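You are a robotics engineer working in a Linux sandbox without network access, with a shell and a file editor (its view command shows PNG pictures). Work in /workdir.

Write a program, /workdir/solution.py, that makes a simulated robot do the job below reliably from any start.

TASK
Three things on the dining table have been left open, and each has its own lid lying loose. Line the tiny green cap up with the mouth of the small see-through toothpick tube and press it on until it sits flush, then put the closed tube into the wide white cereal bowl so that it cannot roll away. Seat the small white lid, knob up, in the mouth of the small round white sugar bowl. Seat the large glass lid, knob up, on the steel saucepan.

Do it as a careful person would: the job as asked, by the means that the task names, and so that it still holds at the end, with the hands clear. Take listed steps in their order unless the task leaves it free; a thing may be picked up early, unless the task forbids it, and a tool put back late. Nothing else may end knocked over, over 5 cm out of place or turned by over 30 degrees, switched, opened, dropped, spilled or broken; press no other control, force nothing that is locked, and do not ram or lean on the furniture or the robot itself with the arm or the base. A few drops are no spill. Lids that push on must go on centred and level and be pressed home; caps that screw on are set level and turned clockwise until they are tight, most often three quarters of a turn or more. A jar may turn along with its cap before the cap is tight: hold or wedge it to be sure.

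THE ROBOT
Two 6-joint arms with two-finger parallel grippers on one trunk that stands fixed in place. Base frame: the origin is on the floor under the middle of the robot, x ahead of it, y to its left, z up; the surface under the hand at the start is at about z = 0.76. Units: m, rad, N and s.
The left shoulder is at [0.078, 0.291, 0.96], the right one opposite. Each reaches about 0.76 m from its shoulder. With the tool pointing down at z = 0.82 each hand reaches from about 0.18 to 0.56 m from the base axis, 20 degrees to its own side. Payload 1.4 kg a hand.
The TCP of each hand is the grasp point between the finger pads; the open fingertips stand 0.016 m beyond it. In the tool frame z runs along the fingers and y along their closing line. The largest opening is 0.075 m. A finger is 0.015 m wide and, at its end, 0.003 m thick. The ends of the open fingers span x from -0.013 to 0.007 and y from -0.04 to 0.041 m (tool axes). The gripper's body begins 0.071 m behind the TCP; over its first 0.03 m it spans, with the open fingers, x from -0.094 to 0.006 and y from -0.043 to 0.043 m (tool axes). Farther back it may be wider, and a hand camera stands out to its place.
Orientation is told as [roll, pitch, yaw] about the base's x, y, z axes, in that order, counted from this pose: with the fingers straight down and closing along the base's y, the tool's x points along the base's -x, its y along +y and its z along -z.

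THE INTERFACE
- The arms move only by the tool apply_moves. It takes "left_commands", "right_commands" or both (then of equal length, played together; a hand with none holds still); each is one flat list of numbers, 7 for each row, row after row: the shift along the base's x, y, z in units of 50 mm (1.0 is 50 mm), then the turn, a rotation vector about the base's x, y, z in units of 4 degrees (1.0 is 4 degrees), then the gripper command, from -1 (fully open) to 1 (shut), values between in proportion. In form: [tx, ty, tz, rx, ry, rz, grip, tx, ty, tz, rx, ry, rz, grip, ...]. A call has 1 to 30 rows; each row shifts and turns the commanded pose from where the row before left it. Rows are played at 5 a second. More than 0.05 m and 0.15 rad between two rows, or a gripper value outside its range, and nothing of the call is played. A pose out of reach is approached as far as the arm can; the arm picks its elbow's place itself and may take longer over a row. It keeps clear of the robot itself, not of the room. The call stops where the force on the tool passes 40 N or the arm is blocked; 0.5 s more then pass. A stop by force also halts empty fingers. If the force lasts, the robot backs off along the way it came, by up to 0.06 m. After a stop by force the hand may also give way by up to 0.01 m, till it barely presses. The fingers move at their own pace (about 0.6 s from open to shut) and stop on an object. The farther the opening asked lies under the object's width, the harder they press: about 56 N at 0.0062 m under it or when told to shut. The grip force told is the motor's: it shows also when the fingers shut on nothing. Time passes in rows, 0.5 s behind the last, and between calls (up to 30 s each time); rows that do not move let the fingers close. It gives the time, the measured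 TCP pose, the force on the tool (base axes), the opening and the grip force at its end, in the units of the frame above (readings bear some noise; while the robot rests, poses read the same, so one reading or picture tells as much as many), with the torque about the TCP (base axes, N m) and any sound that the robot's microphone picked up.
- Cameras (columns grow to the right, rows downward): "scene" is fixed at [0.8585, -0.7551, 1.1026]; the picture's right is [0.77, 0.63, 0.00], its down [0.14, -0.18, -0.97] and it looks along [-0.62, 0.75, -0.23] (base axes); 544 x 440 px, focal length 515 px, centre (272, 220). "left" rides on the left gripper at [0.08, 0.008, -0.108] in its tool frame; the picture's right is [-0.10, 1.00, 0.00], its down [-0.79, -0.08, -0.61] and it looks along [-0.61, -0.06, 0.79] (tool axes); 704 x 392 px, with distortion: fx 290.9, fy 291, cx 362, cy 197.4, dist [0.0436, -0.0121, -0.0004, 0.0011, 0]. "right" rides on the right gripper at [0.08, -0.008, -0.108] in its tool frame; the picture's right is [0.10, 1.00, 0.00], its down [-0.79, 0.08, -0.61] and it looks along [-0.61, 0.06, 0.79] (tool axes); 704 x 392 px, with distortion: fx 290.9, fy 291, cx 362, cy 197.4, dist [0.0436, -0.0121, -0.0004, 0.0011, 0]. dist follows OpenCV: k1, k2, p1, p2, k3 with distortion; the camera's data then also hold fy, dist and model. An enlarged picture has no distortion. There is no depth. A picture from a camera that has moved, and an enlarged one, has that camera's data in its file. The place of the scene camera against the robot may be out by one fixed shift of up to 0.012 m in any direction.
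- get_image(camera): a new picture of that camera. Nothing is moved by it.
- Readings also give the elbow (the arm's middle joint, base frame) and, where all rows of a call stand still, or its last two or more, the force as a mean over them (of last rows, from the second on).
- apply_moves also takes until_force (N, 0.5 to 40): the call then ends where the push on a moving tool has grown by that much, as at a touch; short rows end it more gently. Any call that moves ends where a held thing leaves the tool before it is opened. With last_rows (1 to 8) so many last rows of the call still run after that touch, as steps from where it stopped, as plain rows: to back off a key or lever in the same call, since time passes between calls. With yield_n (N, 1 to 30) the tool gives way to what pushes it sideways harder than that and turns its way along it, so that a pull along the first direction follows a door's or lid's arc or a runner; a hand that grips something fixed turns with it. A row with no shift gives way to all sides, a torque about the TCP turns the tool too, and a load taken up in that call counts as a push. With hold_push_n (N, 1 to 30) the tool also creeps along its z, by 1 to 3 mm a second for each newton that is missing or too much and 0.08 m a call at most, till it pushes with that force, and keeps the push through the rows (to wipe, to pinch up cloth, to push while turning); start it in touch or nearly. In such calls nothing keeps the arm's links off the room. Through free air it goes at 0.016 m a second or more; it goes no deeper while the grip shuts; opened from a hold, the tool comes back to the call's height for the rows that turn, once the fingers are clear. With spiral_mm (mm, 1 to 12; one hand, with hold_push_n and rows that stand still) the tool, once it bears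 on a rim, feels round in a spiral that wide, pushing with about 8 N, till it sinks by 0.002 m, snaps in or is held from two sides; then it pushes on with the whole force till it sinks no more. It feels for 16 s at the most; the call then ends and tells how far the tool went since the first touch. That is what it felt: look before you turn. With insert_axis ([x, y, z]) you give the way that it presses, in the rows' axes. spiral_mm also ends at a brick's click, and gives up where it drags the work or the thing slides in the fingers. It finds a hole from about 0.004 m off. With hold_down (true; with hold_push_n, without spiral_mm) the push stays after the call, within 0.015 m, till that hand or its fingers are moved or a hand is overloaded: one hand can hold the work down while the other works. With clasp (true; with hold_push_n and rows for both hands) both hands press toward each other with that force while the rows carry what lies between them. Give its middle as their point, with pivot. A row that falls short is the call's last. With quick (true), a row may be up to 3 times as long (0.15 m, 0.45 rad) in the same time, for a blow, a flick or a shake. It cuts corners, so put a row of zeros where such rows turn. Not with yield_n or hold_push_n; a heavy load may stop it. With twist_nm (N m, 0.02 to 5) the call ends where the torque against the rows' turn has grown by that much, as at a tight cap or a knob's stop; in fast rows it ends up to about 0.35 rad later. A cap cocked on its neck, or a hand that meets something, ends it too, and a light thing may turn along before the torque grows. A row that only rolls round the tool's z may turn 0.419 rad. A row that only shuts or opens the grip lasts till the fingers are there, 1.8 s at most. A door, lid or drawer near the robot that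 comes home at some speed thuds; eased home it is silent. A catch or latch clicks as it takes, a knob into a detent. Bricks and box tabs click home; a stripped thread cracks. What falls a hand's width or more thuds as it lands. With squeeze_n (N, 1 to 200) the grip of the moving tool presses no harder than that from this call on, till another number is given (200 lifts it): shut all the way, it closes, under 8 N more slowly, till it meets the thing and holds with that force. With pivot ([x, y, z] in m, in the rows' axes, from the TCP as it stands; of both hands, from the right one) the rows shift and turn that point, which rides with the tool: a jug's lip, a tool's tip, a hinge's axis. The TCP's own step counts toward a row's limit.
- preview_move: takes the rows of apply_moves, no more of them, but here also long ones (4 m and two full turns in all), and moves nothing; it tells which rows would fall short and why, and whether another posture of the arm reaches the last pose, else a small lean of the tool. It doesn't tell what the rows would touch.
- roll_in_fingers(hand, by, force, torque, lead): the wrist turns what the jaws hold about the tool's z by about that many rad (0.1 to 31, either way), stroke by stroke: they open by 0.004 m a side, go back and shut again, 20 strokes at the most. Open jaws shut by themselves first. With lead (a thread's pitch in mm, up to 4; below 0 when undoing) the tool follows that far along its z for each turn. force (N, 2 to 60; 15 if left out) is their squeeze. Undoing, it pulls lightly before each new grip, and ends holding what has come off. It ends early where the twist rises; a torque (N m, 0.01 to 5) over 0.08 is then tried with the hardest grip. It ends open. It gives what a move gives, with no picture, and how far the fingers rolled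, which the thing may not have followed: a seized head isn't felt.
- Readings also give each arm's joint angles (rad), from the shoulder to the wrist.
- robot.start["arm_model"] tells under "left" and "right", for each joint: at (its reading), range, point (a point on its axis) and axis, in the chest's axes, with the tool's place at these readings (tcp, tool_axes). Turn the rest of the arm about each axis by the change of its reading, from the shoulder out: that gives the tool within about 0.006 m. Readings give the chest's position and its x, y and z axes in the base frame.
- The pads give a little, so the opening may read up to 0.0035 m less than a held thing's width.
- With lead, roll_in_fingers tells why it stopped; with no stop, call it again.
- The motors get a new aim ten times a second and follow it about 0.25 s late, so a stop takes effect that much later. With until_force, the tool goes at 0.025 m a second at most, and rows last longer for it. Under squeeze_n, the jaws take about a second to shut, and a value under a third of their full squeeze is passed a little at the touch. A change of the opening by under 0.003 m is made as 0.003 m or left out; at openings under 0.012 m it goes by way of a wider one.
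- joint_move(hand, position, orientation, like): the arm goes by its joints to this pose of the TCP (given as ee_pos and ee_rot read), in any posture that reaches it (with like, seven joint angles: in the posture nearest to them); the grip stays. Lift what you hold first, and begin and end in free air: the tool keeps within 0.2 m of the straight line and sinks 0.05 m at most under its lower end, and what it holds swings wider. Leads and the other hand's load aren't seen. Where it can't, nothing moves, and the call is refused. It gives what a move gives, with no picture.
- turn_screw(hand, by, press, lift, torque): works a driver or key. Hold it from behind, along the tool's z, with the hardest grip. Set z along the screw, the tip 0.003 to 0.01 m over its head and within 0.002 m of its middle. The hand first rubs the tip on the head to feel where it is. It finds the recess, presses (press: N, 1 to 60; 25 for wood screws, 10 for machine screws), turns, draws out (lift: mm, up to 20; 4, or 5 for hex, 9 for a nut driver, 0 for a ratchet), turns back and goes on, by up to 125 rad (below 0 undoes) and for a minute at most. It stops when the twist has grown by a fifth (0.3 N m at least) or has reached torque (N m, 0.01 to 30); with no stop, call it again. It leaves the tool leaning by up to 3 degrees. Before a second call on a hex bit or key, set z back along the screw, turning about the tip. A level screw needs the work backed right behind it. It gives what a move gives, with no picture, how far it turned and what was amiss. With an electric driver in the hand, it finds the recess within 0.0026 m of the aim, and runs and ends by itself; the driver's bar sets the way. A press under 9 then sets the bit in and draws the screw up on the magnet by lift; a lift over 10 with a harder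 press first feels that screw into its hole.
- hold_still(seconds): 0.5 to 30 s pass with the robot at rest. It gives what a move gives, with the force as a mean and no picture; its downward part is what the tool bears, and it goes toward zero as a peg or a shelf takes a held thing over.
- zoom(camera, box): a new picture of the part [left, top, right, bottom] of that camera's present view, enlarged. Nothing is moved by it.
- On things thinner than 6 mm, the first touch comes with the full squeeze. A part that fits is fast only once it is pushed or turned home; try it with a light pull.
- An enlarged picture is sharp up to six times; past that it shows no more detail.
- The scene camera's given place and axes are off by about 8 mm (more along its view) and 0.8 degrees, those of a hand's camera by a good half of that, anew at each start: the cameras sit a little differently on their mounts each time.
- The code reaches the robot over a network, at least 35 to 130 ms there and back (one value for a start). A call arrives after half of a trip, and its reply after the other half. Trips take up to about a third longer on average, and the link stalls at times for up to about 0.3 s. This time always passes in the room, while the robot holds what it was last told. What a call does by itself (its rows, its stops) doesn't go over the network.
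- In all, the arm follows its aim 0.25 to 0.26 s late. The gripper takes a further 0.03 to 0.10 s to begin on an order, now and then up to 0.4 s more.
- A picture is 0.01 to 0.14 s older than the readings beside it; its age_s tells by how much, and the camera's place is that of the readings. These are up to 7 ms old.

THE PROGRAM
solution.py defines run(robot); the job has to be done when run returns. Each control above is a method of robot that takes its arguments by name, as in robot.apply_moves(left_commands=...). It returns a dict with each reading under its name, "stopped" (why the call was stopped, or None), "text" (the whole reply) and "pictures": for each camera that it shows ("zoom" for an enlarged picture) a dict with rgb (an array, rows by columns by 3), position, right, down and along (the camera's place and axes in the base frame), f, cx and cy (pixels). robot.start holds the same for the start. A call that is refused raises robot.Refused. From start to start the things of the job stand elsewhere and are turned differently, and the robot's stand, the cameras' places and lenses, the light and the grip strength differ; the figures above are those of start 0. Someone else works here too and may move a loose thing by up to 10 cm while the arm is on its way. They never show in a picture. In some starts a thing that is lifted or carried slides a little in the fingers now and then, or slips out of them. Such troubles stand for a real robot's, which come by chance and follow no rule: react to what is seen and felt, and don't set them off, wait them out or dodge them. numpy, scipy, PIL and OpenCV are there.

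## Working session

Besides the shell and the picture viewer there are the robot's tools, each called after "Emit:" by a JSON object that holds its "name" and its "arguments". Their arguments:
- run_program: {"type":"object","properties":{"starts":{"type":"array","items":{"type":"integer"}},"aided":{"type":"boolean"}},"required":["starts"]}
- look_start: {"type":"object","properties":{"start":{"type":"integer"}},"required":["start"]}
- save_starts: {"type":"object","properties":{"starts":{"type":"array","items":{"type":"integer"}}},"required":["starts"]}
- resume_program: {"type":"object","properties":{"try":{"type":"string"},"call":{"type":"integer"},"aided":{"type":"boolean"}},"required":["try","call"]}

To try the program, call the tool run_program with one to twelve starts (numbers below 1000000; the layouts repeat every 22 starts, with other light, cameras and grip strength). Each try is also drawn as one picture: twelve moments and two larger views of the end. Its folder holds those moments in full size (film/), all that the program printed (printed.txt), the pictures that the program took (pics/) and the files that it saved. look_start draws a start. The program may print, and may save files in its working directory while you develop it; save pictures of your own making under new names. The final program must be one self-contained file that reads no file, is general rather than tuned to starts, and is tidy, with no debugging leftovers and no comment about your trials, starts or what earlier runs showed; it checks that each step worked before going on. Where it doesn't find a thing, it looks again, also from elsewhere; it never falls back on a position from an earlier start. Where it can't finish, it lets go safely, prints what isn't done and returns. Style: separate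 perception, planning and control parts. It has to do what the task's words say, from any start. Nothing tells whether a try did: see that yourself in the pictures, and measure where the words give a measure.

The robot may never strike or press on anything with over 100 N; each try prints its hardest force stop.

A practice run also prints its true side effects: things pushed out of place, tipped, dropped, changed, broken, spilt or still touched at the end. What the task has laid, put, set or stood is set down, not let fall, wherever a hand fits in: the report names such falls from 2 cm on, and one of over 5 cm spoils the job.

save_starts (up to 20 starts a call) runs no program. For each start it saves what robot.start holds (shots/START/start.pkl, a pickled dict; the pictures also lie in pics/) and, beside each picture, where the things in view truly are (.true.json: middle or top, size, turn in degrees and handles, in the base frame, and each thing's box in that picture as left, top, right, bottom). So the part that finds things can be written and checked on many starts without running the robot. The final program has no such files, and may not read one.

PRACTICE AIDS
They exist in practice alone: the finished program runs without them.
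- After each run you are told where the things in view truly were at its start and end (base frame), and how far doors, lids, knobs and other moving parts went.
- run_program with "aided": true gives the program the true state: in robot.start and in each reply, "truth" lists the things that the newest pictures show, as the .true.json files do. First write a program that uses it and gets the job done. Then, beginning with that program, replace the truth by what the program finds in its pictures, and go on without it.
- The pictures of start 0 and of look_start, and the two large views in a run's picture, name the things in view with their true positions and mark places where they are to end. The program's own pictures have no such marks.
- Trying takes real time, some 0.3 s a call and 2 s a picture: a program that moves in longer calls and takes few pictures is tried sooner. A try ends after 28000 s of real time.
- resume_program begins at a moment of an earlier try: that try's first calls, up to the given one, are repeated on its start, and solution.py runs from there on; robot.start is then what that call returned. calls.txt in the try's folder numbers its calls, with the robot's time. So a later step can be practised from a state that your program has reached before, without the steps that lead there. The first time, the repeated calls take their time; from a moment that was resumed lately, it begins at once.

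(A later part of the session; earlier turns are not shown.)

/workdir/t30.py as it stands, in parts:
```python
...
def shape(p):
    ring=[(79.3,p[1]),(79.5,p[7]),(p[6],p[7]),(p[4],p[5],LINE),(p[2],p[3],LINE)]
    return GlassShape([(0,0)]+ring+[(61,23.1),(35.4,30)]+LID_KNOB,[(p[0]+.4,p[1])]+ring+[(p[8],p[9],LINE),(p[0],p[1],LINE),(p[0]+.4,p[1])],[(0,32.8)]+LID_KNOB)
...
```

View /workdir/v/end_040.png

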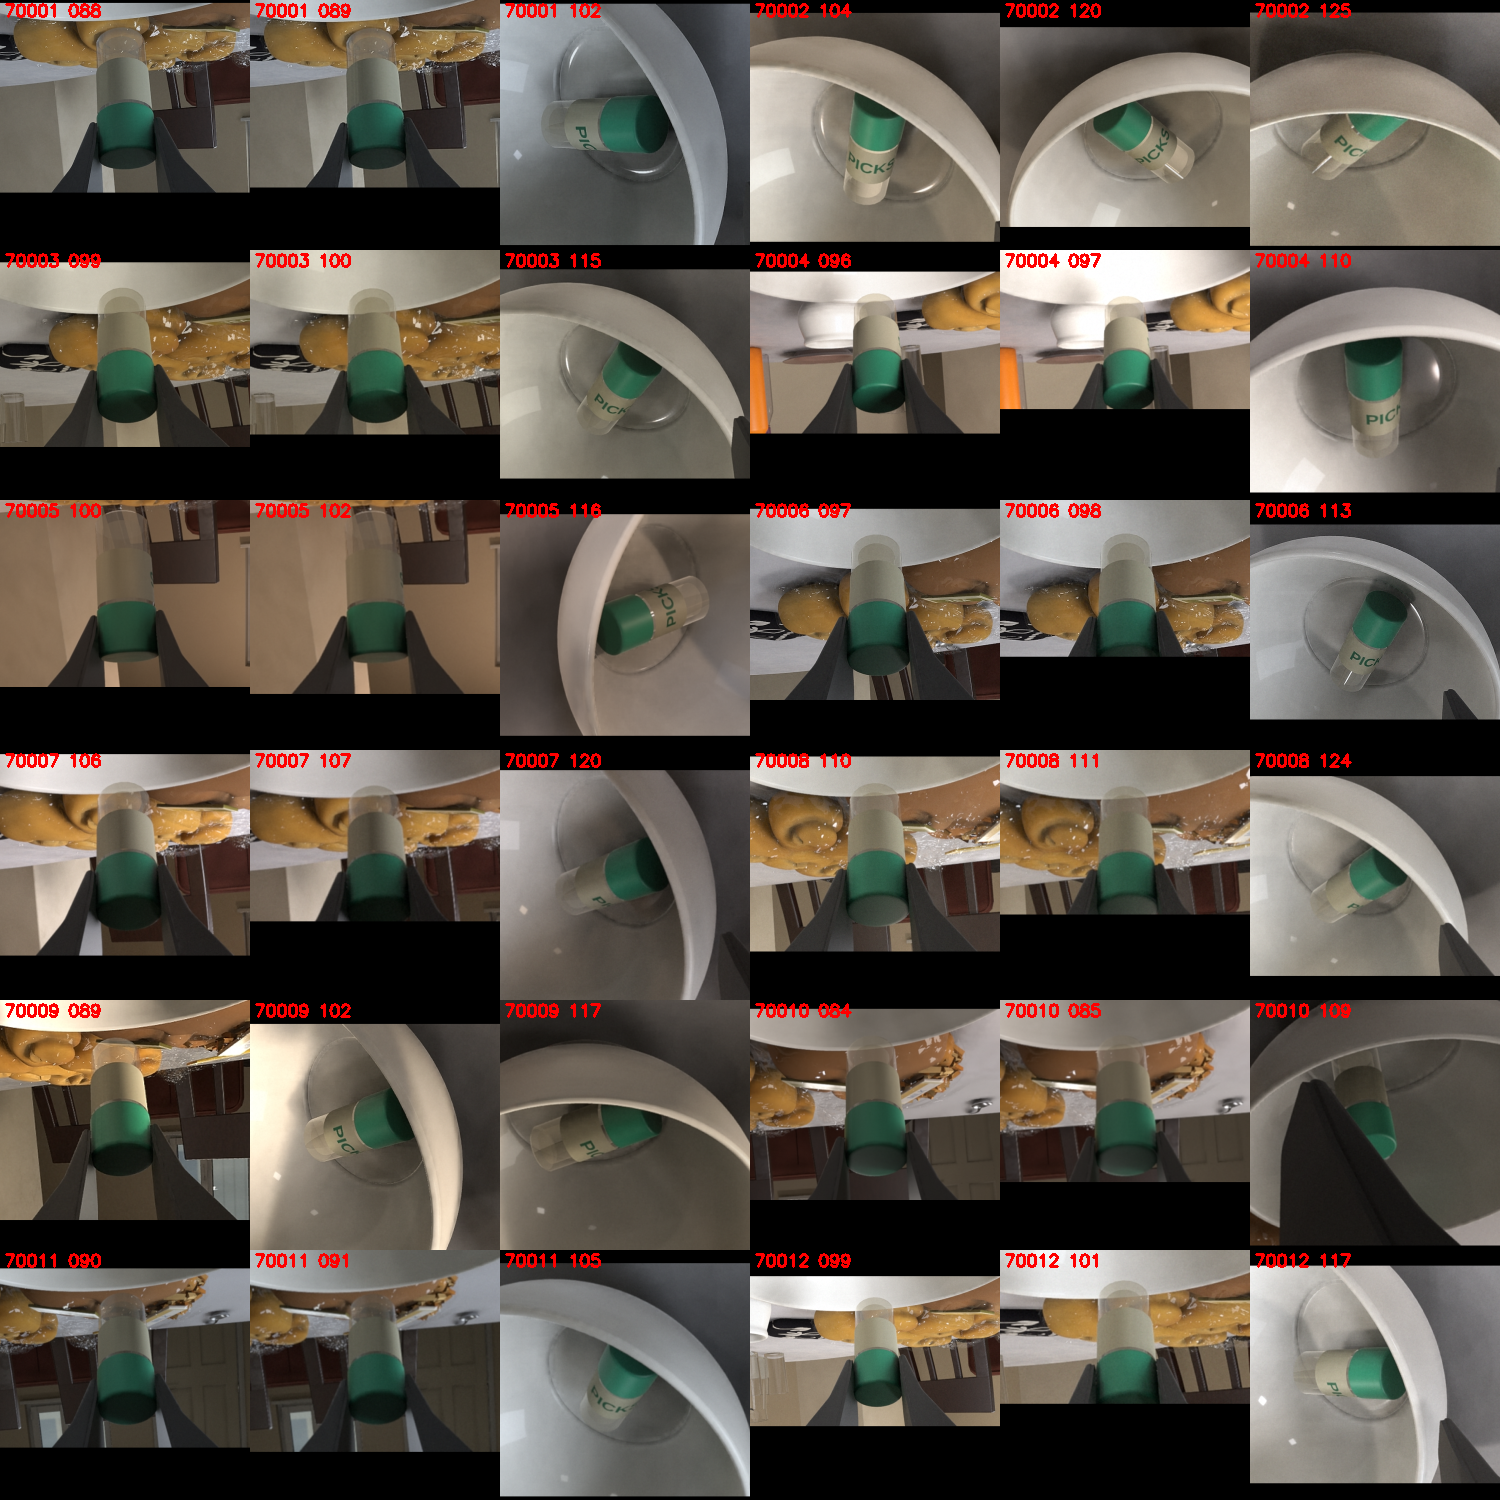

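```bash
cd /workdir && cat > sheet.py <<'EOF'
import sys, glob, cv2, numpy as np
d, lo, hi = sys.argv[1], int(sys.argv[2]), int(sys.argv[3])
tiles = []
for p in sorted(glob.glob(f"runs/{d}/pics/*_zoom.png")):
    n = int(p.split("/")[-1][:3])
    if lo <= n <= hi:
        im = cv2.imread(p)
        s = 200 / max(im.shape[:2])
        im = cv2.resize(im, None, fx=s, fy=s, interpolation=cv2.INTER_AREA)
        t = np.zeros((200, 200, 3), np.uint8); t[:im.shape[0], :im.shape[1]] = im[:200, :200]
        cv2.putText(t, str(n), (4, 16), cv2.FONT_HERSHEY_SIMPLEX, 0.55, (0, 0, 255), 2)
        tiles.append(t)
while len(tiles) % 8:
    tiles.append(np.zeros((200, 200, 3), np.uint8))
cv2.imwrite(f"v/sheet_{d}.png", np.vstack([np.hstack(tiles[i:i + 8]) for i in range(0, len(tiles), 8)]))
print(len(tiles))
EOF
python3 sheet.py 040_start70003 116 270; python3 sheet.py 040_start70008 125 240;  python3 sheet.py 040_start70005 117 200; python3 sheet.py 040_start70009 103 190
```

```text
40
32
24
24
```

View /workdir/v/sheet_040_start70003.png

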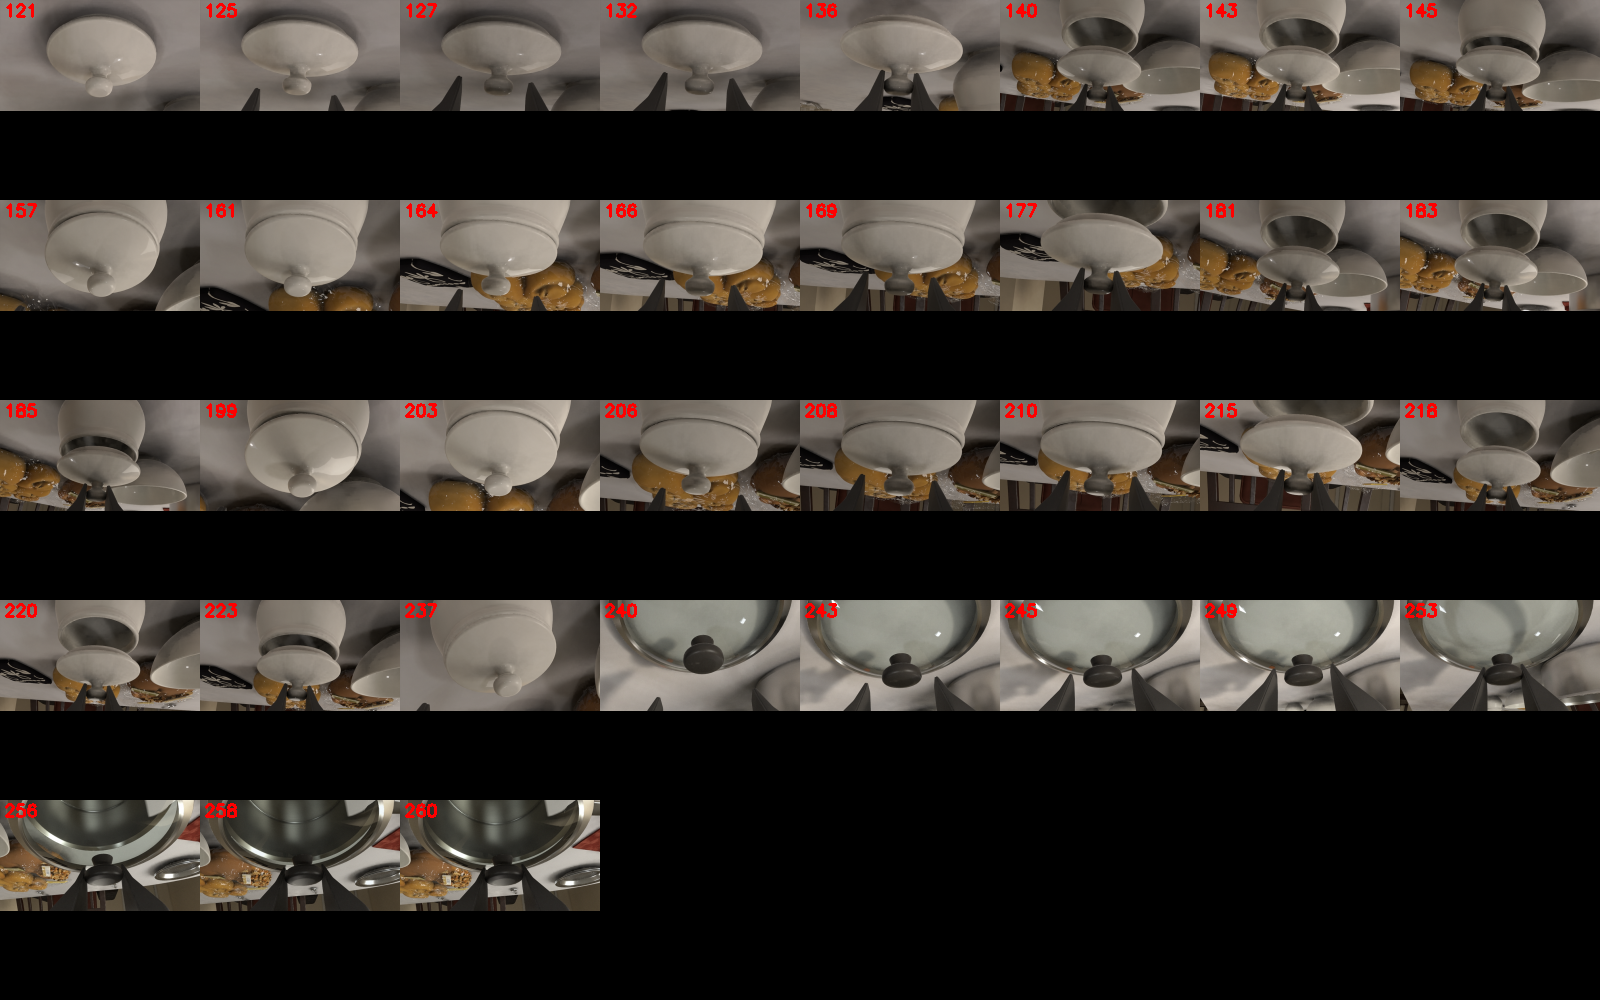

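View /workdir/v/sheet_040_start70008.png

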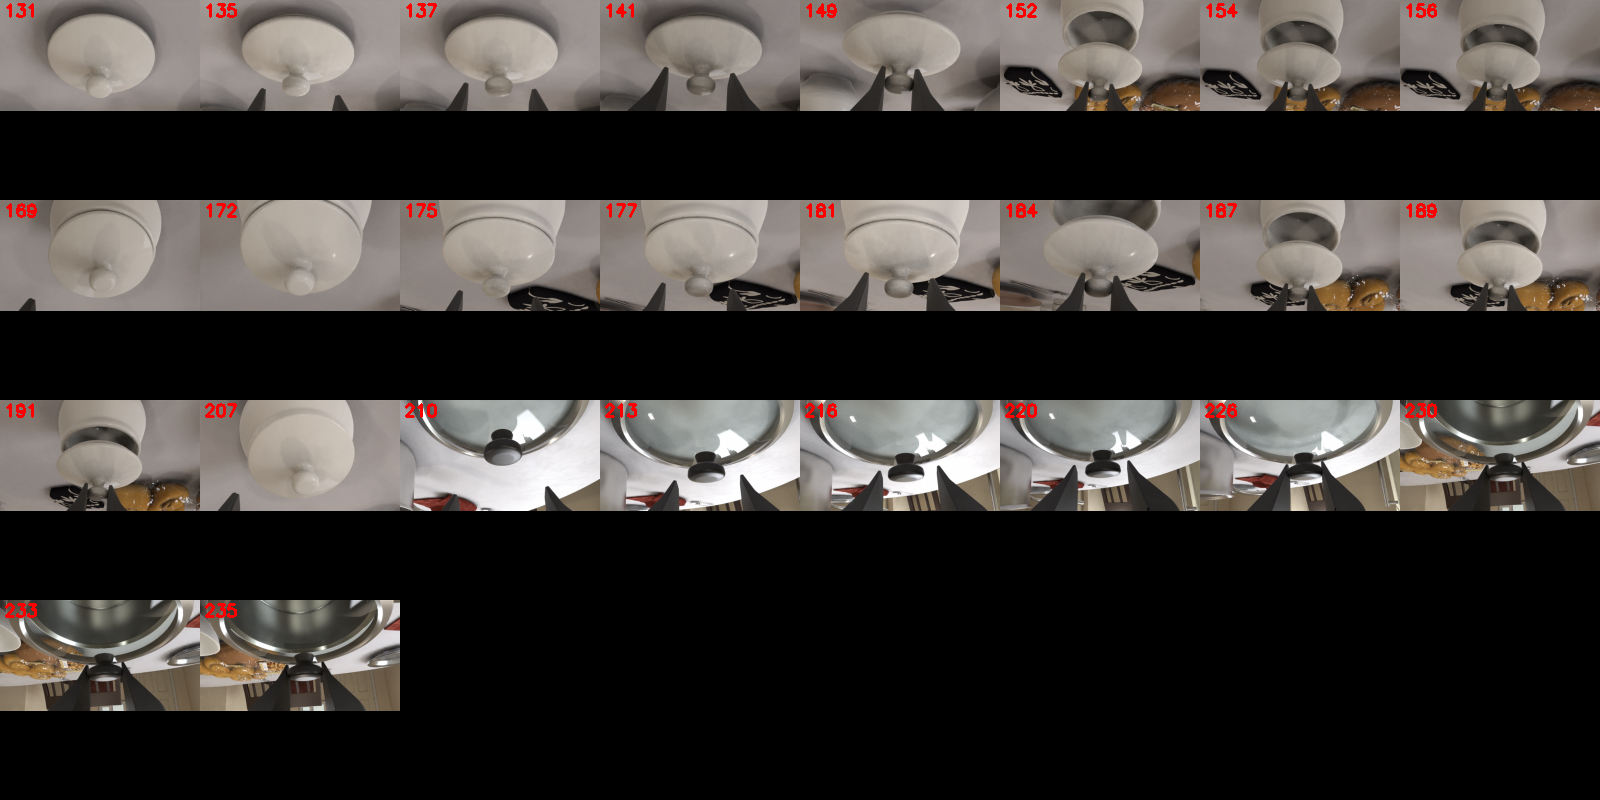

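View /workdir/v/sheet_040_start70005.png

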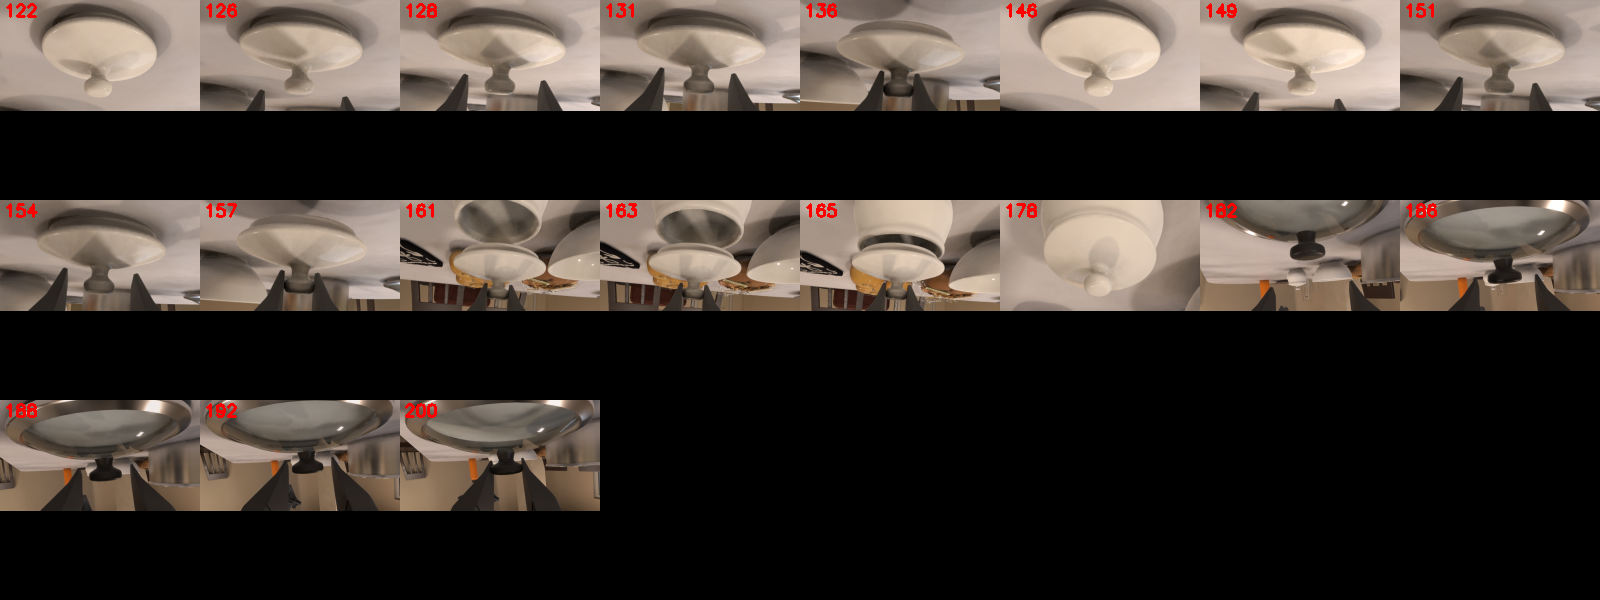

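Emit:
{"name": "run_program", "arguments": {"starts": [70013,70014,70015,70016,70017,70018,70019,70020,70021,70022]}}

```text
start 70013: the program ran to its end; ended at 334 s after 177 calls; force stops 0; side effects: none; picture: runs/041_start70013/film.png
truly, at the start (base frame, m): sugar bowl lid middle [0.494, -0.305, 0.778], turned 127.0 degrees; sugar bowl middle [0.619, -0.325, 0.792], turned 108.0 degrees; toothpick tube middle [0.525, -0.051, 0.77], turned 90.0 degrees; cereal bowl middle [0.655, -0.083, 0.794], turned -81.0 degrees; saucepan lid middle [0.363, 0.161, 0.789], turned 78.0 degrees; saucepan middle [0.63, 0.263, 0.809], turned 90.0 degrees; lid middle [0.5, 0.04, 0.769], turned 90.0 degrees
truly, at the end (base frame, m): sugar bowl lid middle [0.619, -0.324, 0.836], turned 83.0 degrees; sugar bowl middle [0.619, -0.325, 0.792], turned 108.0 degrees; toothpick tube middle [0.654, -0.083, 0.779], turned 58.0 degrees; cereal bowl middle [0.655, -0.083, 0.794], turned -81.0 degrees; saucepan lid middle [0.631, 0.181, 0.876], turned 36.0 degrees; saucepan middle [0.63, 0.264, 0.809], turned 90.0 degrees
Trouble: the sugar lid slipped out of the fingers
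All done.

start 70014: the program ran to its end; ended at 342 s after 168 calls; force stops 0; side effects: none; picture: runs/041_start70014/film.png
truly, at the start (base frame, m): sugar bowl lid middle [0.404, -0.082, 0.778], turned 28.0 degrees; sugar bowl middle [0.605, -0.079, 0.792], turned -4.0 degrees; toothpick tube middle [0.475, 0.099, 0.77], turned 90.0 degrees; cereal bowl middle [0.611, 0.101, 0.794], turned -92.0 degrees; saucepan lid middle [0.35, 0.395, 0.789], turned 69.0 degrees; saucepan middle [0.58, 0.413, 0.809], turned 90.0 degrees; lid middle [0.45, 0.19, 0.769], turned 90.0 degrees; lid middle [0.55, -0.655, 0.997], turned 90.0 degrees; orange flask middle [0.55, -0.655, 0.884], turned 90.0 degrees
truly, at the end (base frame, m): sugar bowl lid middle [0.605, -0.079, 0.836], turned -42.0 degrees; sugar bowl middle [0.605, -0.079, 0.792], turned -4.0 degrees; toothpick tube middle [0.615, 0.097, 0.779], turned 70.0 degrees; cereal bowl middle [0.611, 0.101, 0.794], turned -92.0 degrees; saucepan lid middle [0.58, 0.331, 0.876], turned 114.0 degrees; saucepan middle [0.58, 0.413, 0.809], turned 90.0 degrees; lid middle [0.55, -0.655, 0.997], turned 90.0 degrees; orange flask middle [0.55, -0.655, 0.884], turned 90.0 degrees; lid middle [0.596, 0.105, 0.779], turned 70.0 degrees
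Trouble: the sugar lid isn't where it was
All done.

start 70015: the program ran to its end; ended at 322 s after 168 calls; force stops 0; side effects: none; picture: runs/041_start70015/film.png
truly, at the start (base frame, m): sugar bowl lid middle [0.494, -0.134, 0.778], turned -119.0 degrees; sugar bowl middle [0.636, -0.258, 0.792], turned -56.0 degrees; toothpick tube middle [0.575, -0.001, 0.77], turned 90.0 degrees; cereal bowl middle [0.699, -0.014, 0.794], turned 180.0 degrees; saucepan lid middle [0.403, 0.117, 0.789], turned 79.0 degrees; saucepan middle [0.68, 0.313, 0.809], turned 90.0 degrees; lid middle [0.55, 0.09, 0.769], turned 90.0 degrees
truly, at the end (base frame, m): sugar bowl lid middle [0.637, -0.259, 0.836], turned -97.0 degrees; sugar bowl middle [0.636, -0.259, 0.792], turned -56.0 degrees; toothpick tube middle [0.696, -0.012, 0.779], turned 66.0 degrees; cereal bowl middle [0.699, -0.014, 0.794], turned 180.0 degrees; saucepan lid middle [0.679, 0.231, 0.875], turned 146.0 degrees; saucepan middle [0.68, 0.313, 0.809], turned 90.0 degrees
All done.

start 70016: the program ran to its end; ended at 303 s after 167 calls; force stops 0; side effects: none; picture: runs/041_start70016/film.png
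truly, at the start (base frame, m): sugar bowl lid middle [0.457, -0.342, 0.778], turned -39.0 degrees; sugar bowl middle [0.659, -0.267, 0.792], turned 82.0 degrees; toothpick tube middle [0.475, -0.101, 0.77], turned 90.0 degrees; cereal bowl middle [0.596, -0.091, 0.794], turned -179.0 degrees; saucepan lid middle [0.323, 0.184, 0.789], turned -147.0 degrees; saucepan middle [0.58, 0.213, 0.809], turned 90.0 degrees; lid middle [0.45, -0.01, 0.769], turned 90.0 degrees
truly, at the end (base frame, m): sugar bowl lid middle [0.66, -0.267, 0.836], turned 21.0 degrees; sugar bowl middle [0.659, -0.267, 0.792], turned 83.0 degrees; toothpick tube middle [0.594, -0.093, 0.779], turned 69.0 degrees; cereal bowl middle [0.596, -0.091, 0.794], turned -179.0 degrees; saucepan lid middle [0.581, 0.13, 0.875], turned -87.0 degrees; saucepan middle [0.58, 0.213, 0.809], turned 90.0 degrees; lid middle [0.575, -0.086, 0.779], turned 69.0 degrees
All done.

start 70017: the program ran to its end; ended at 313 s after 175 calls; force stops 0; side effects: none; picture: runs/041_start70017/film.png
truly, at the start (base frame, m): sugar bowl lid middle [0.393, -0.291, 0.778], turned 173.0 degrees; sugar bowl middle [0.556, -0.285, 0.792], turned 123.0 degrees; toothpick tube middle [0.425, -0.101, 0.77], turned 90.0 degrees; cereal bowl middle [0.53, -0.11, 0.794], turned 90.0 degrees; saucepan lid middle [0.252, 0.089, 0.789], turned -175.0 degrees; saucepan middle [0.53, 0.213, 0.809], turned 90.0 degrees; lid middle [0.4, -0.01, 0.769], turned 90.0 degrees
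truly, at the end (base frame, m): sugar bowl lid middle [0.555, -0.285, 0.836], turned -127.0 degrees; sugar bowl middle [0.556, -0.285, 0.792], turned 123.0 degrees; toothpick tube middle [0.529, -0.112, 0.779], turned 40.0 degrees; cereal bowl middle [0.53, -0.11, 0.794], turned 90.0 degrees; saucepan lid middle [0.529, 0.131, 0.876], turned -92.0 degrees; saucepan middle [0.53, 0.213, 0.809], turned 90.0 degrees; lid middle [0.516, -0.096, 0.779], turned 40.0 degrees
All done.

start 70018: the program ran to its end; ended at 317 s after 170 calls; force stops 0; side effects: none; picture: runs/041_start70018/film.png
truly, at the start (base frame, m): sugar bowl lid middle [0.38, -0.231, 0.778], turned 86.0 degrees; sugar bowl middle [0.599, -0.179, 0.792], turned -21.0 degrees; toothpick tube middle [0.475, 0.049, 0.77], turned 90.0 degrees; cereal bowl middle [0.604, 0.074, 0.794], turned 81.0 degrees; saucepan lid middle [0.311, 0.326, 0.789], turned 119.0 degrees; saucepan middle [0.58, 0.363, 0.809], turned 90.0 degrees; lid middle [0.45, 0.14, 0.769], turned 90.0 degrees
truly, at the end (base frame, m): sugar bowl lid middle [0.598, -0.178, 0.836], turned 20.0 degrees; sugar bowl middle [0.599, -0.179, 0.792], turned -21.0 degrees; toothpick tube middle [0.608, 0.072, 0.779], turned 50.0 degrees; cereal bowl middle [0.604, 0.074, 0.794], turned 81.0 degrees; saucepan lid middle [0.579, 0.28, 0.876], turned 172.0 degrees; saucepan middle [0.58, 0.363, 0.809], turned 90.0 degrees; lid middle [0.593, 0.086, 0.779], turned 50.0 degrees
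All done.

start 70019: the program ran to its end; ended at 281 s after 171 calls; force stops 0; side effects: none; picture: runs/041_start70019/film.png
truly, at the start (base frame, m): sugar bowl lid middle [0.417, -0.257, 0.778], turned 104.0 degrees; sugar bowl middle [0.634, -0.269, 0.792], turned 91.0 degrees; toothpick tube middle [0.475, -0.101, 0.77], turned 90.0 degrees; cereal bowl middle [0.602, -0.116, 0.794], turned -88.0 degrees; saucepan lid middle [0.313, 0.22, 0.789], turned -114.0 degrees; saucepan middle [0.58, 0.213, 0.809], turned 90.0 degrees; lid middle [0.45, -0.01, 0.769], turned 90.0 degrees
truly, at the end (base frame, m): sugar bowl lid middle [0.633, -0.27, 0.836], turned 45.0 degrees; sugar bowl middle [0.634, -0.269, 0.792], turned 91.0 degrees; toothpick tube middle [0.604, -0.118, 0.779], turned 55.0 degrees; cereal bowl middle [0.602, -0.116, 0.794], turned -89.0 degrees; saucepan lid middle [0.581, 0.129, 0.875], turned -47.0 degrees; saucepan middle [0.58, 0.213, 0.809], turned 90.0 degrees; lid middle [0.587, -0.106, 0.779], turned 55.0 degrees
All done.

start 70020: the program ran to its end; ended at 323 s after 163 calls; force stops 0; side effects: none; picture: runs/041_start70020/film.png
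truly, at the start (base frame, m): sugar bowl lid middle [0.501, -0.225, 0.778], turned 19.0 degrees; sugar bowl middle [0.612, -0.063, 0.792], turned 166.0 degrees; toothpick tube middle [0.525, 0.099, 0.77], turned 90.0 degrees; cereal bowl middle [0.63, 0.09, 0.794], turned 90.0 degrees; saucepan lid middle [0.37, 0.26, 0.789], turned -81.0 degrees; saucepan middle [0.63, 0.413, 0.809], turned 90.0 degrees; lid middle [0.5, 0.19, 0.769], turned 90.0 degrees
truly, at the end (base frame, m): sugar bowl lid middle [0.612, -0.062, 0.836], turned 71.0 degrees; sugar bowl middle [0.612, -0.063, 0.792], turned 166.0 degrees; toothpick tube middle [0.634, 0.088, 0.779], turned 47.0 degrees; cereal bowl middle [0.63, 0.09, 0.794], turned 90.0 degrees; saucepan lid middle [0.631, 0.33, 0.875], turned -13.0 degrees; saucepan middle [0.63, 0.413, 0.809], turned 90.0 degrees; lid middle [0.6, -0.655, 0.997], turned 90.0 degrees; lid middle [0.619, 0.102, 0.779], turned 47.0 degrees; orange flask middle [0.6, -0.655, 0.884], turned 90.0 degrees
All done.

start 70021: the program ran to its end; ended at 313 s after 163 calls; force stops 0; side effects: none; picture: runs/041_start70021/film.png
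truly, at the start (base frame, m): sugar bowl lid middle [0.419, -0.182, 0.778], turned -77.0 degrees; sugar bowl middle [0.528, -0.304, 0.792], turned 19.0 degrees; toothpick tube middle [0.475, -0.001, 0.77], turned 90.0 degrees; cereal bowl middle [0.58, -0.01, 0.794], turned 90.0 degrees; saucepan lid middle [0.317, 0.33, 0.789], turned 124.0 degrees; saucepan middle [0.58, 0.313, 0.809], turned 90.0 degrees; lid middle [0.45, 0.09, 0.769], turned 90.0 degrees; lid middle [0.55, -0.755, 0.997], turned 90.0 degrees; orange flask middle [0.55, -0.755, 0.884], turned 90.0 degrees
truly, at the end (base frame, m): sugar bowl lid middle [0.527, -0.304, 0.836], turned -54.0 degrees; sugar bowl middle [0.528, -0.304, 0.792], turned 19.0 degrees; toothpick tube middle [0.58, -0.013, 0.779], turned 69.0 degrees; cereal bowl middle [0.58, -0.01, 0.794], turned 90.0 degrees; saucepan lid middle [0.579, 0.23, 0.876], turned 48.0 degrees; saucepan middle [0.58, 0.313, 0.809], turned 90.0 degrees
All done.

start 70022: the program ran to its end; ended at 312 s after 168 calls; force stops 0; side effects: none; picture: runs/041_start70022/film.png
truly, at the start (base frame, m): sugar bowl lid middle [0.55, -0.236, 0.778], turned -21.0 degrees; sugar bowl middle [0.667, -0.161, 0.792], turned -3.0 degrees; toothpick tube middle [0.575, -0.001, 0.77], turned 90.0 degrees; cereal bowl middle [0.68, -0.01, 0.794], turned 90.0 degrees; saucepan lid middle [0.387, 0.295, 0.789], turned 77.0 degrees; saucepan middle [0.68, 0.313, 0.809], turned 90.0 degrees; lid middle [0.55, 0.09, 0.769], turned 90.0 degrees
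truly, at the end (base frame, m): sugar bowl lid middle [0.668, -0.16, 0.836], turned -44.0 degrees; sugar bowl middle [0.667, -0.161, 0.792], turned -3.0 degrees; toothpick tube middle [0.678, -0.011, 0.779], turned 76.0 degrees; cereal bowl middle [0.68, -0.01, 0.794], turned 90.0 degrees; saucepan lid middle [0.681, 0.232, 0.876], turned 16.0 degrees; saucepan middle [0.68, 0.314, 0.809], turned 90.0 degrees
All done.
```

```bash
cd /workdir && python3 check_end.py 041 && ls runs/041_start70013/film && cmp solution.py runs/041_start70022/solution.py && cmp solution.py runs/040_start70001/solution.py && echo same && python3 sheet.py 041_start70013 112 200; grep -c "" runs/04[01]_*/printed.txt | head -30; grep -n "#" solution.py | cut -c1-140 | grep -v -- "-----"
```

```text
ok
00_0s.png
01_39s.png
02_58s.png
03_76s.png
04_99s.png
05_119s.png
06_144s.png
07_172s.png
08_204s.png
09_245s.png
10_291s.png
11_334s.png
same
24
runs/040_start70001/printed.txt:1
runs/040_start70002/printed.txt:1
runs/040_start70003/printed.txt:3
runs/040_start70004/printed.txt:1
runs/040_start70005/printed.txt:2
runs/040_start70006/printed.txt:2
runs/040_start70007/printed.txt:1
runs/040_start70008/printed.txt:2
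runs/040_start70009/printed.txt:2
runs/040_start70010/printed.txt:1
runs/040_start70011/printed.txt:2
runs/040_start70012/printed.txt:1
runs/041_start70013/printed.txt:2
runs/041_start70014/printed.txt:2
runs/041_start70015/printed.txt:1
runs/041_start70016/printed.txt:1
runs/041_start70017/printed.txt:1
runs/041_start70018/printed.txt:1
runs/041_start70019/printed.txt:1
runs/041_start70020/printed.txt:1
runs/041_start70021/printed.txt:1
runs/041_start70022/printed.txt:1
17:# Geometry
134:# Models of the things and of the robot
138:PLATE = np.array(list(itertools.product((-0.13, 0.16), (-0.45, 0.45), (0.78, 0.858))))  # on which the arms stand
141:SEATS = {"sugar lid": 57.9 * MM, "glass lid": 83 * MM}  # how high a seated lid's foot is over its vessel's
254:# What is known of a kind of thing beforehand: its shape; the ways it can rest on the table; a disc in it (r, z in mm)
255:# with the range of its darker parts' lightness against the table's; for a small thing, the Lab colour by which it
256:# stands out; its weight (N); and the credit that a match earns, which is more for faint lines, and less for a plain
257:# contour that other round things share.
298:    # A finger by levels (mm): z, its near and far edge in x, and its thickness. It takes more room than it shows.
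303:    # The body, the rail, the motor and the camera, each by its spans in x, y and z (mm).
414:# Perception: pictures and contour fits
653:# Perception: one Kalman filter for where the hands, their cameras and the things truly are
928:# Perception: looking for the things and keeping track of them
1208:# Planning
1214:# How a thing is taken: the leans that suit its use (degrees, the best first), the gripped point along its axis, how far
1215:# beyond the TCP that point lies at the least, how far the hand may be off, the width there, and the squeeze (N).
1230:Use = namedtuple("Use", "hands target", defaults=[None])  # which hands may take a thing, and where it is to go
1441:        # Tool poses in the tube's frame, for each turn about its axis.
1452:        # Merits by place, turn of the tube's hand and turn of the cap's hand.
1609:# Control
1785:# The job: skills that join perception, planning and control, and the steps made of them
```

View /workdir/v/end_041.png

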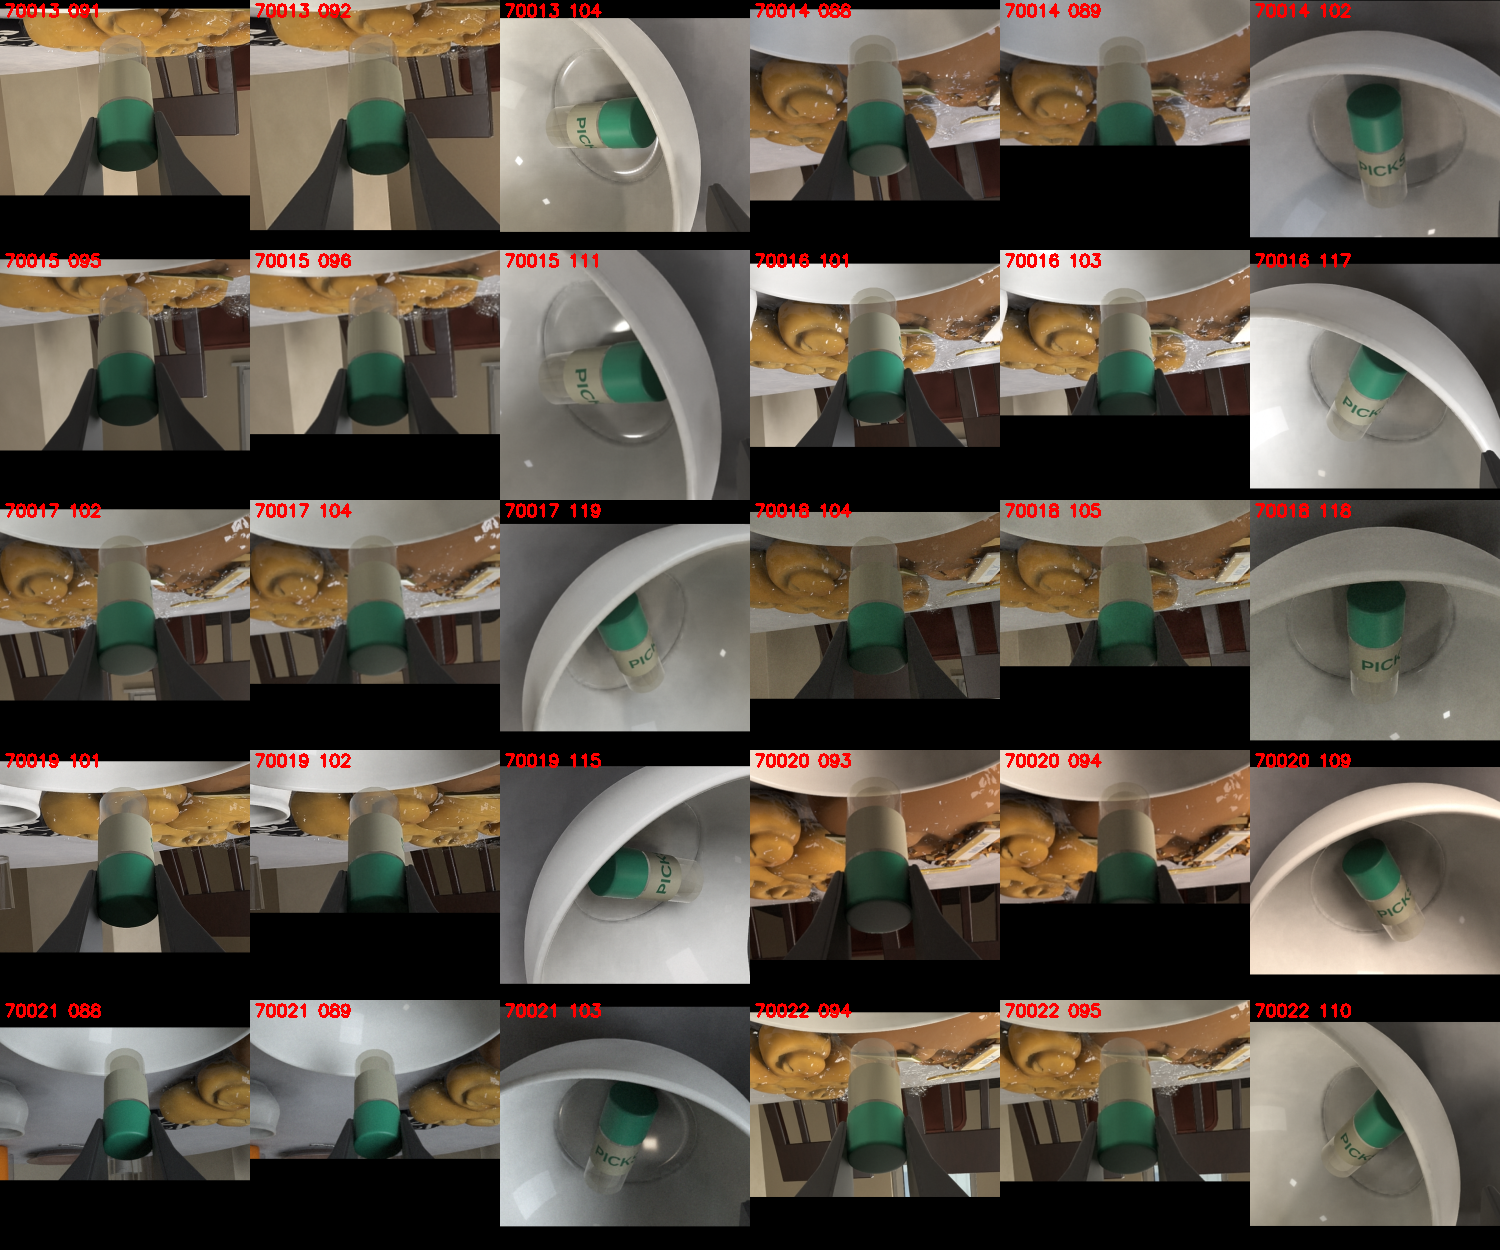

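View /workdir/runs/041_start70013/film.png

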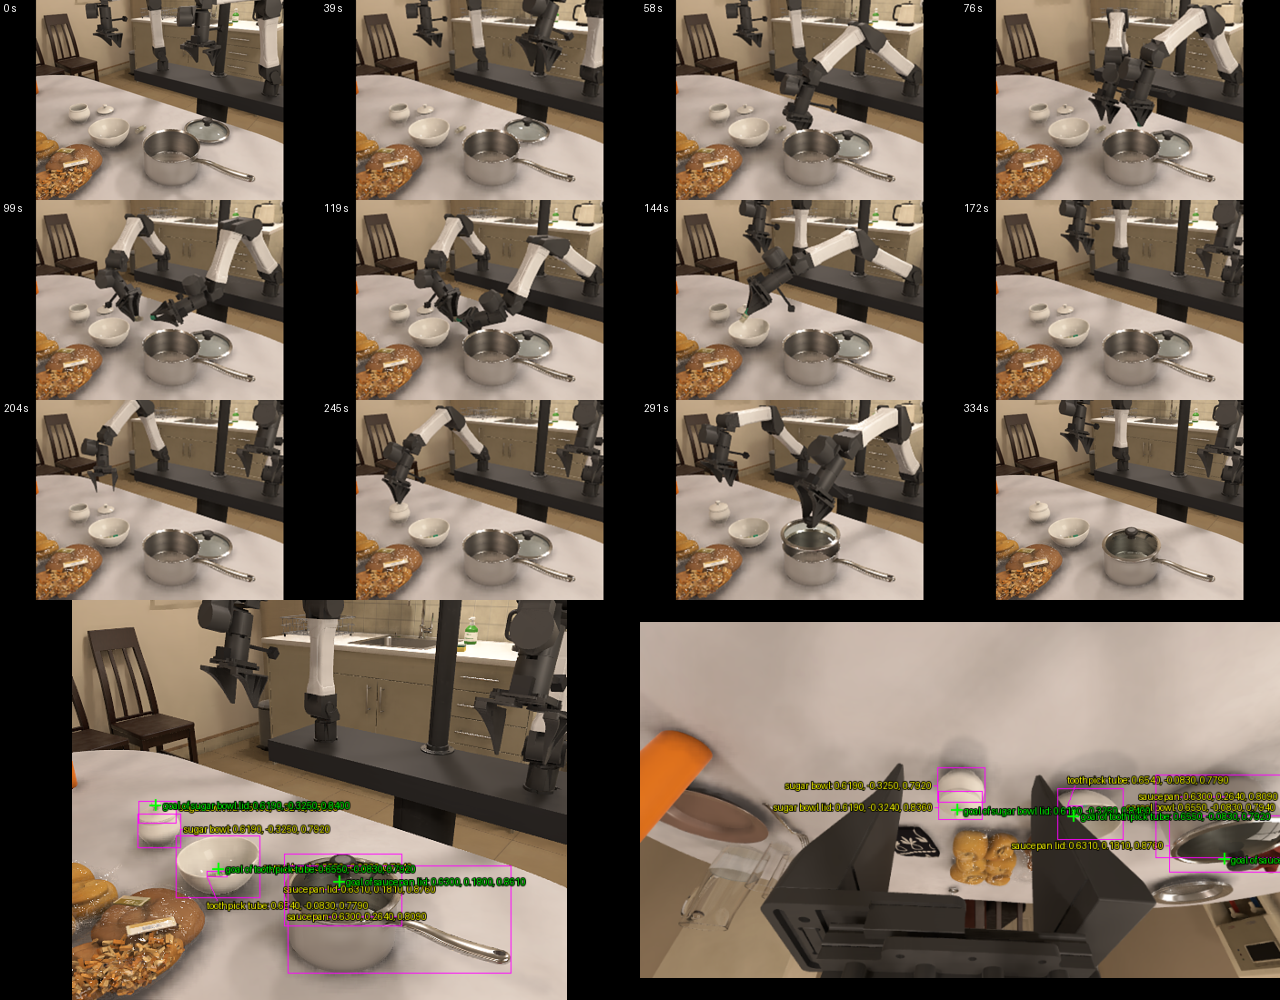

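View /workdir/v/sheet_041_start70013.png

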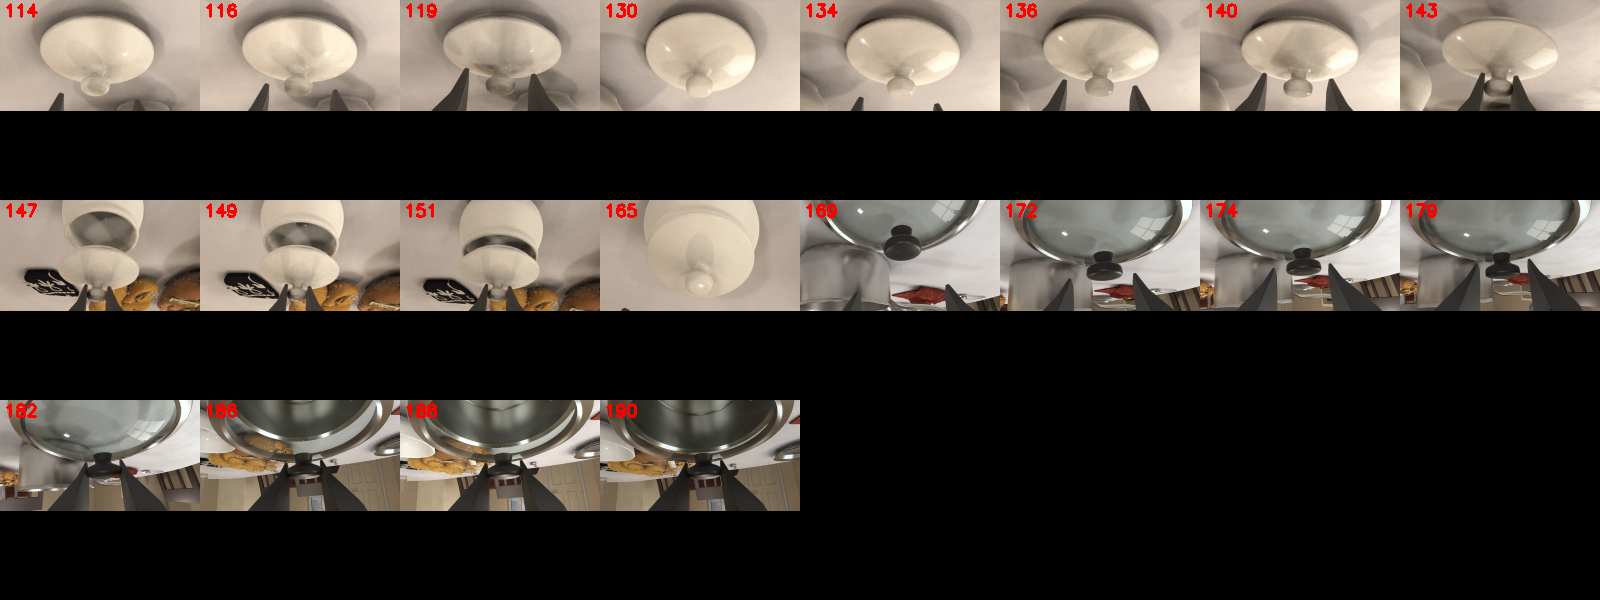

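```bash
cd /workdir && python3 -c "
import cv2
im=cv2.imread('runs/041_start70013/film.png'); print(im.shape)
c=im[780:990,120:560]
cv2.imwrite('v/goal_crop.png',cv2.resize(c,None,fx=3.4,fy=3.4,interpolation=cv2.INTER_CUBIC))"
```

```text
(1000, 1280, 3)
```

View /workdir/v/goal_crop.png

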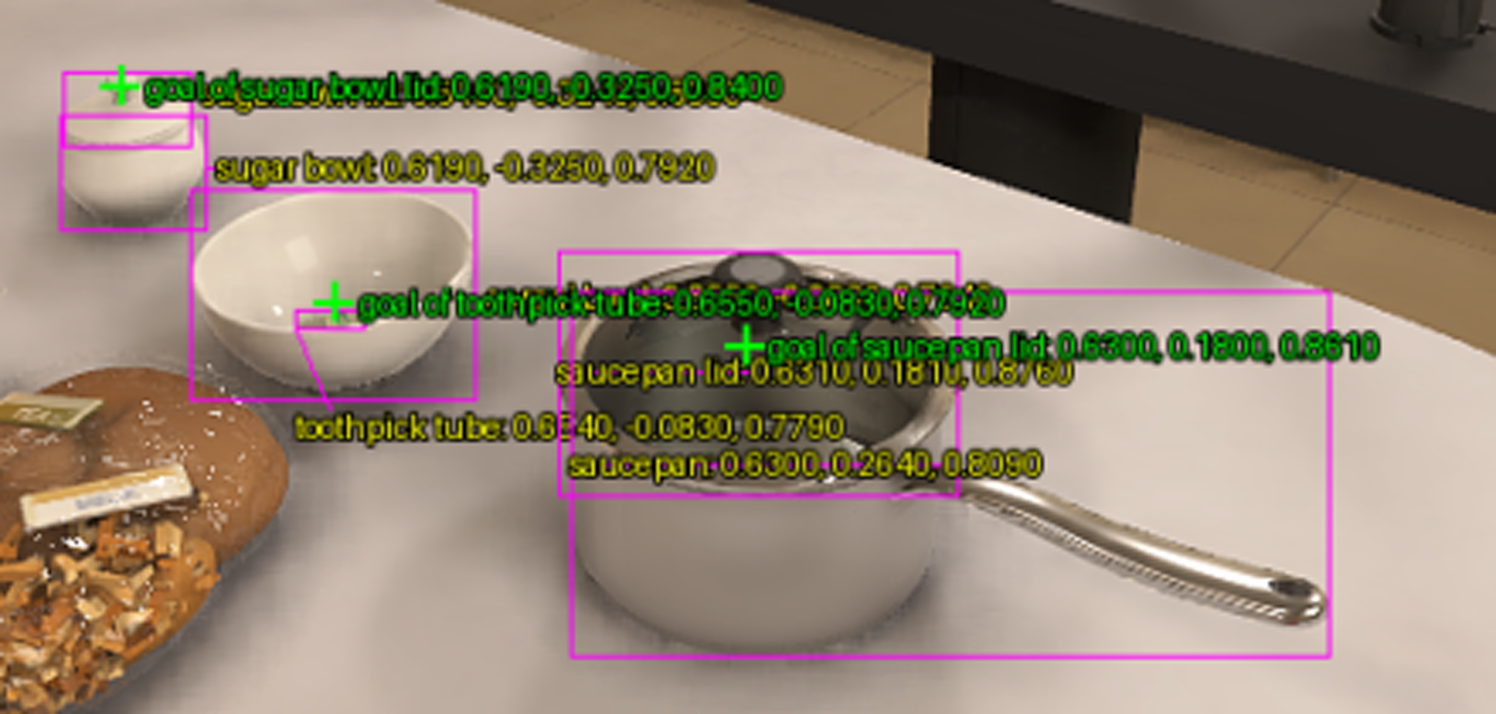

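```bash
cd /workdir && python3 - <<'EOF'
import glob, cv2, numpy as np
tiles=[]
for d in sorted(glob.glob("runs/041_start*"))[:6]:
    p=sorted(glob.glob(d+"/pics/*_zoom.png"))[-1]
    im=cv2.imread(p); im=cv2.resize(im,(640,356))
    cv2.putText(im,d[-5:],(4,20),cv2.FONT_HERSHEY_SIMPLEX,0.7,(0,0,255),2)
    tiles.append(im)
for d in sorted(glob.glob("runs/041_start*"))[:2]:
    im=cv2.imread(sorted(glob.glob(d+"/film/*.png"))[-1]); print(im.shape)
    tiles.append(cv2.resize(im,(int(356*im.shape[1]/im.shape[0]),356)))
    tiles[-1]=cv2.copyMakeBorder(tiles[-1],0,0,0,640-tiles[-1].shape[1],cv2.BORDER_CONSTANT)
cv2.imwrite("v/glass_end.png",np.vstack([np.hstack(tiles[i:i+2]) for i in range(0,8,2)]))
im=cv2.imread("runs/041_start70013/film/11_334s.png"); h,w=im.shape[:2]
cv2.imwrite("v/glass_side.png",cv2.resize(im[int(.58*h):int(.98*h),int(.38*w):int(.75*w)],None,fx=5,fy=5,interpolation=cv2.INTER_CUBIC))
EOF
```

```text
(400, 640, 3)
(400, 640, 3)
```

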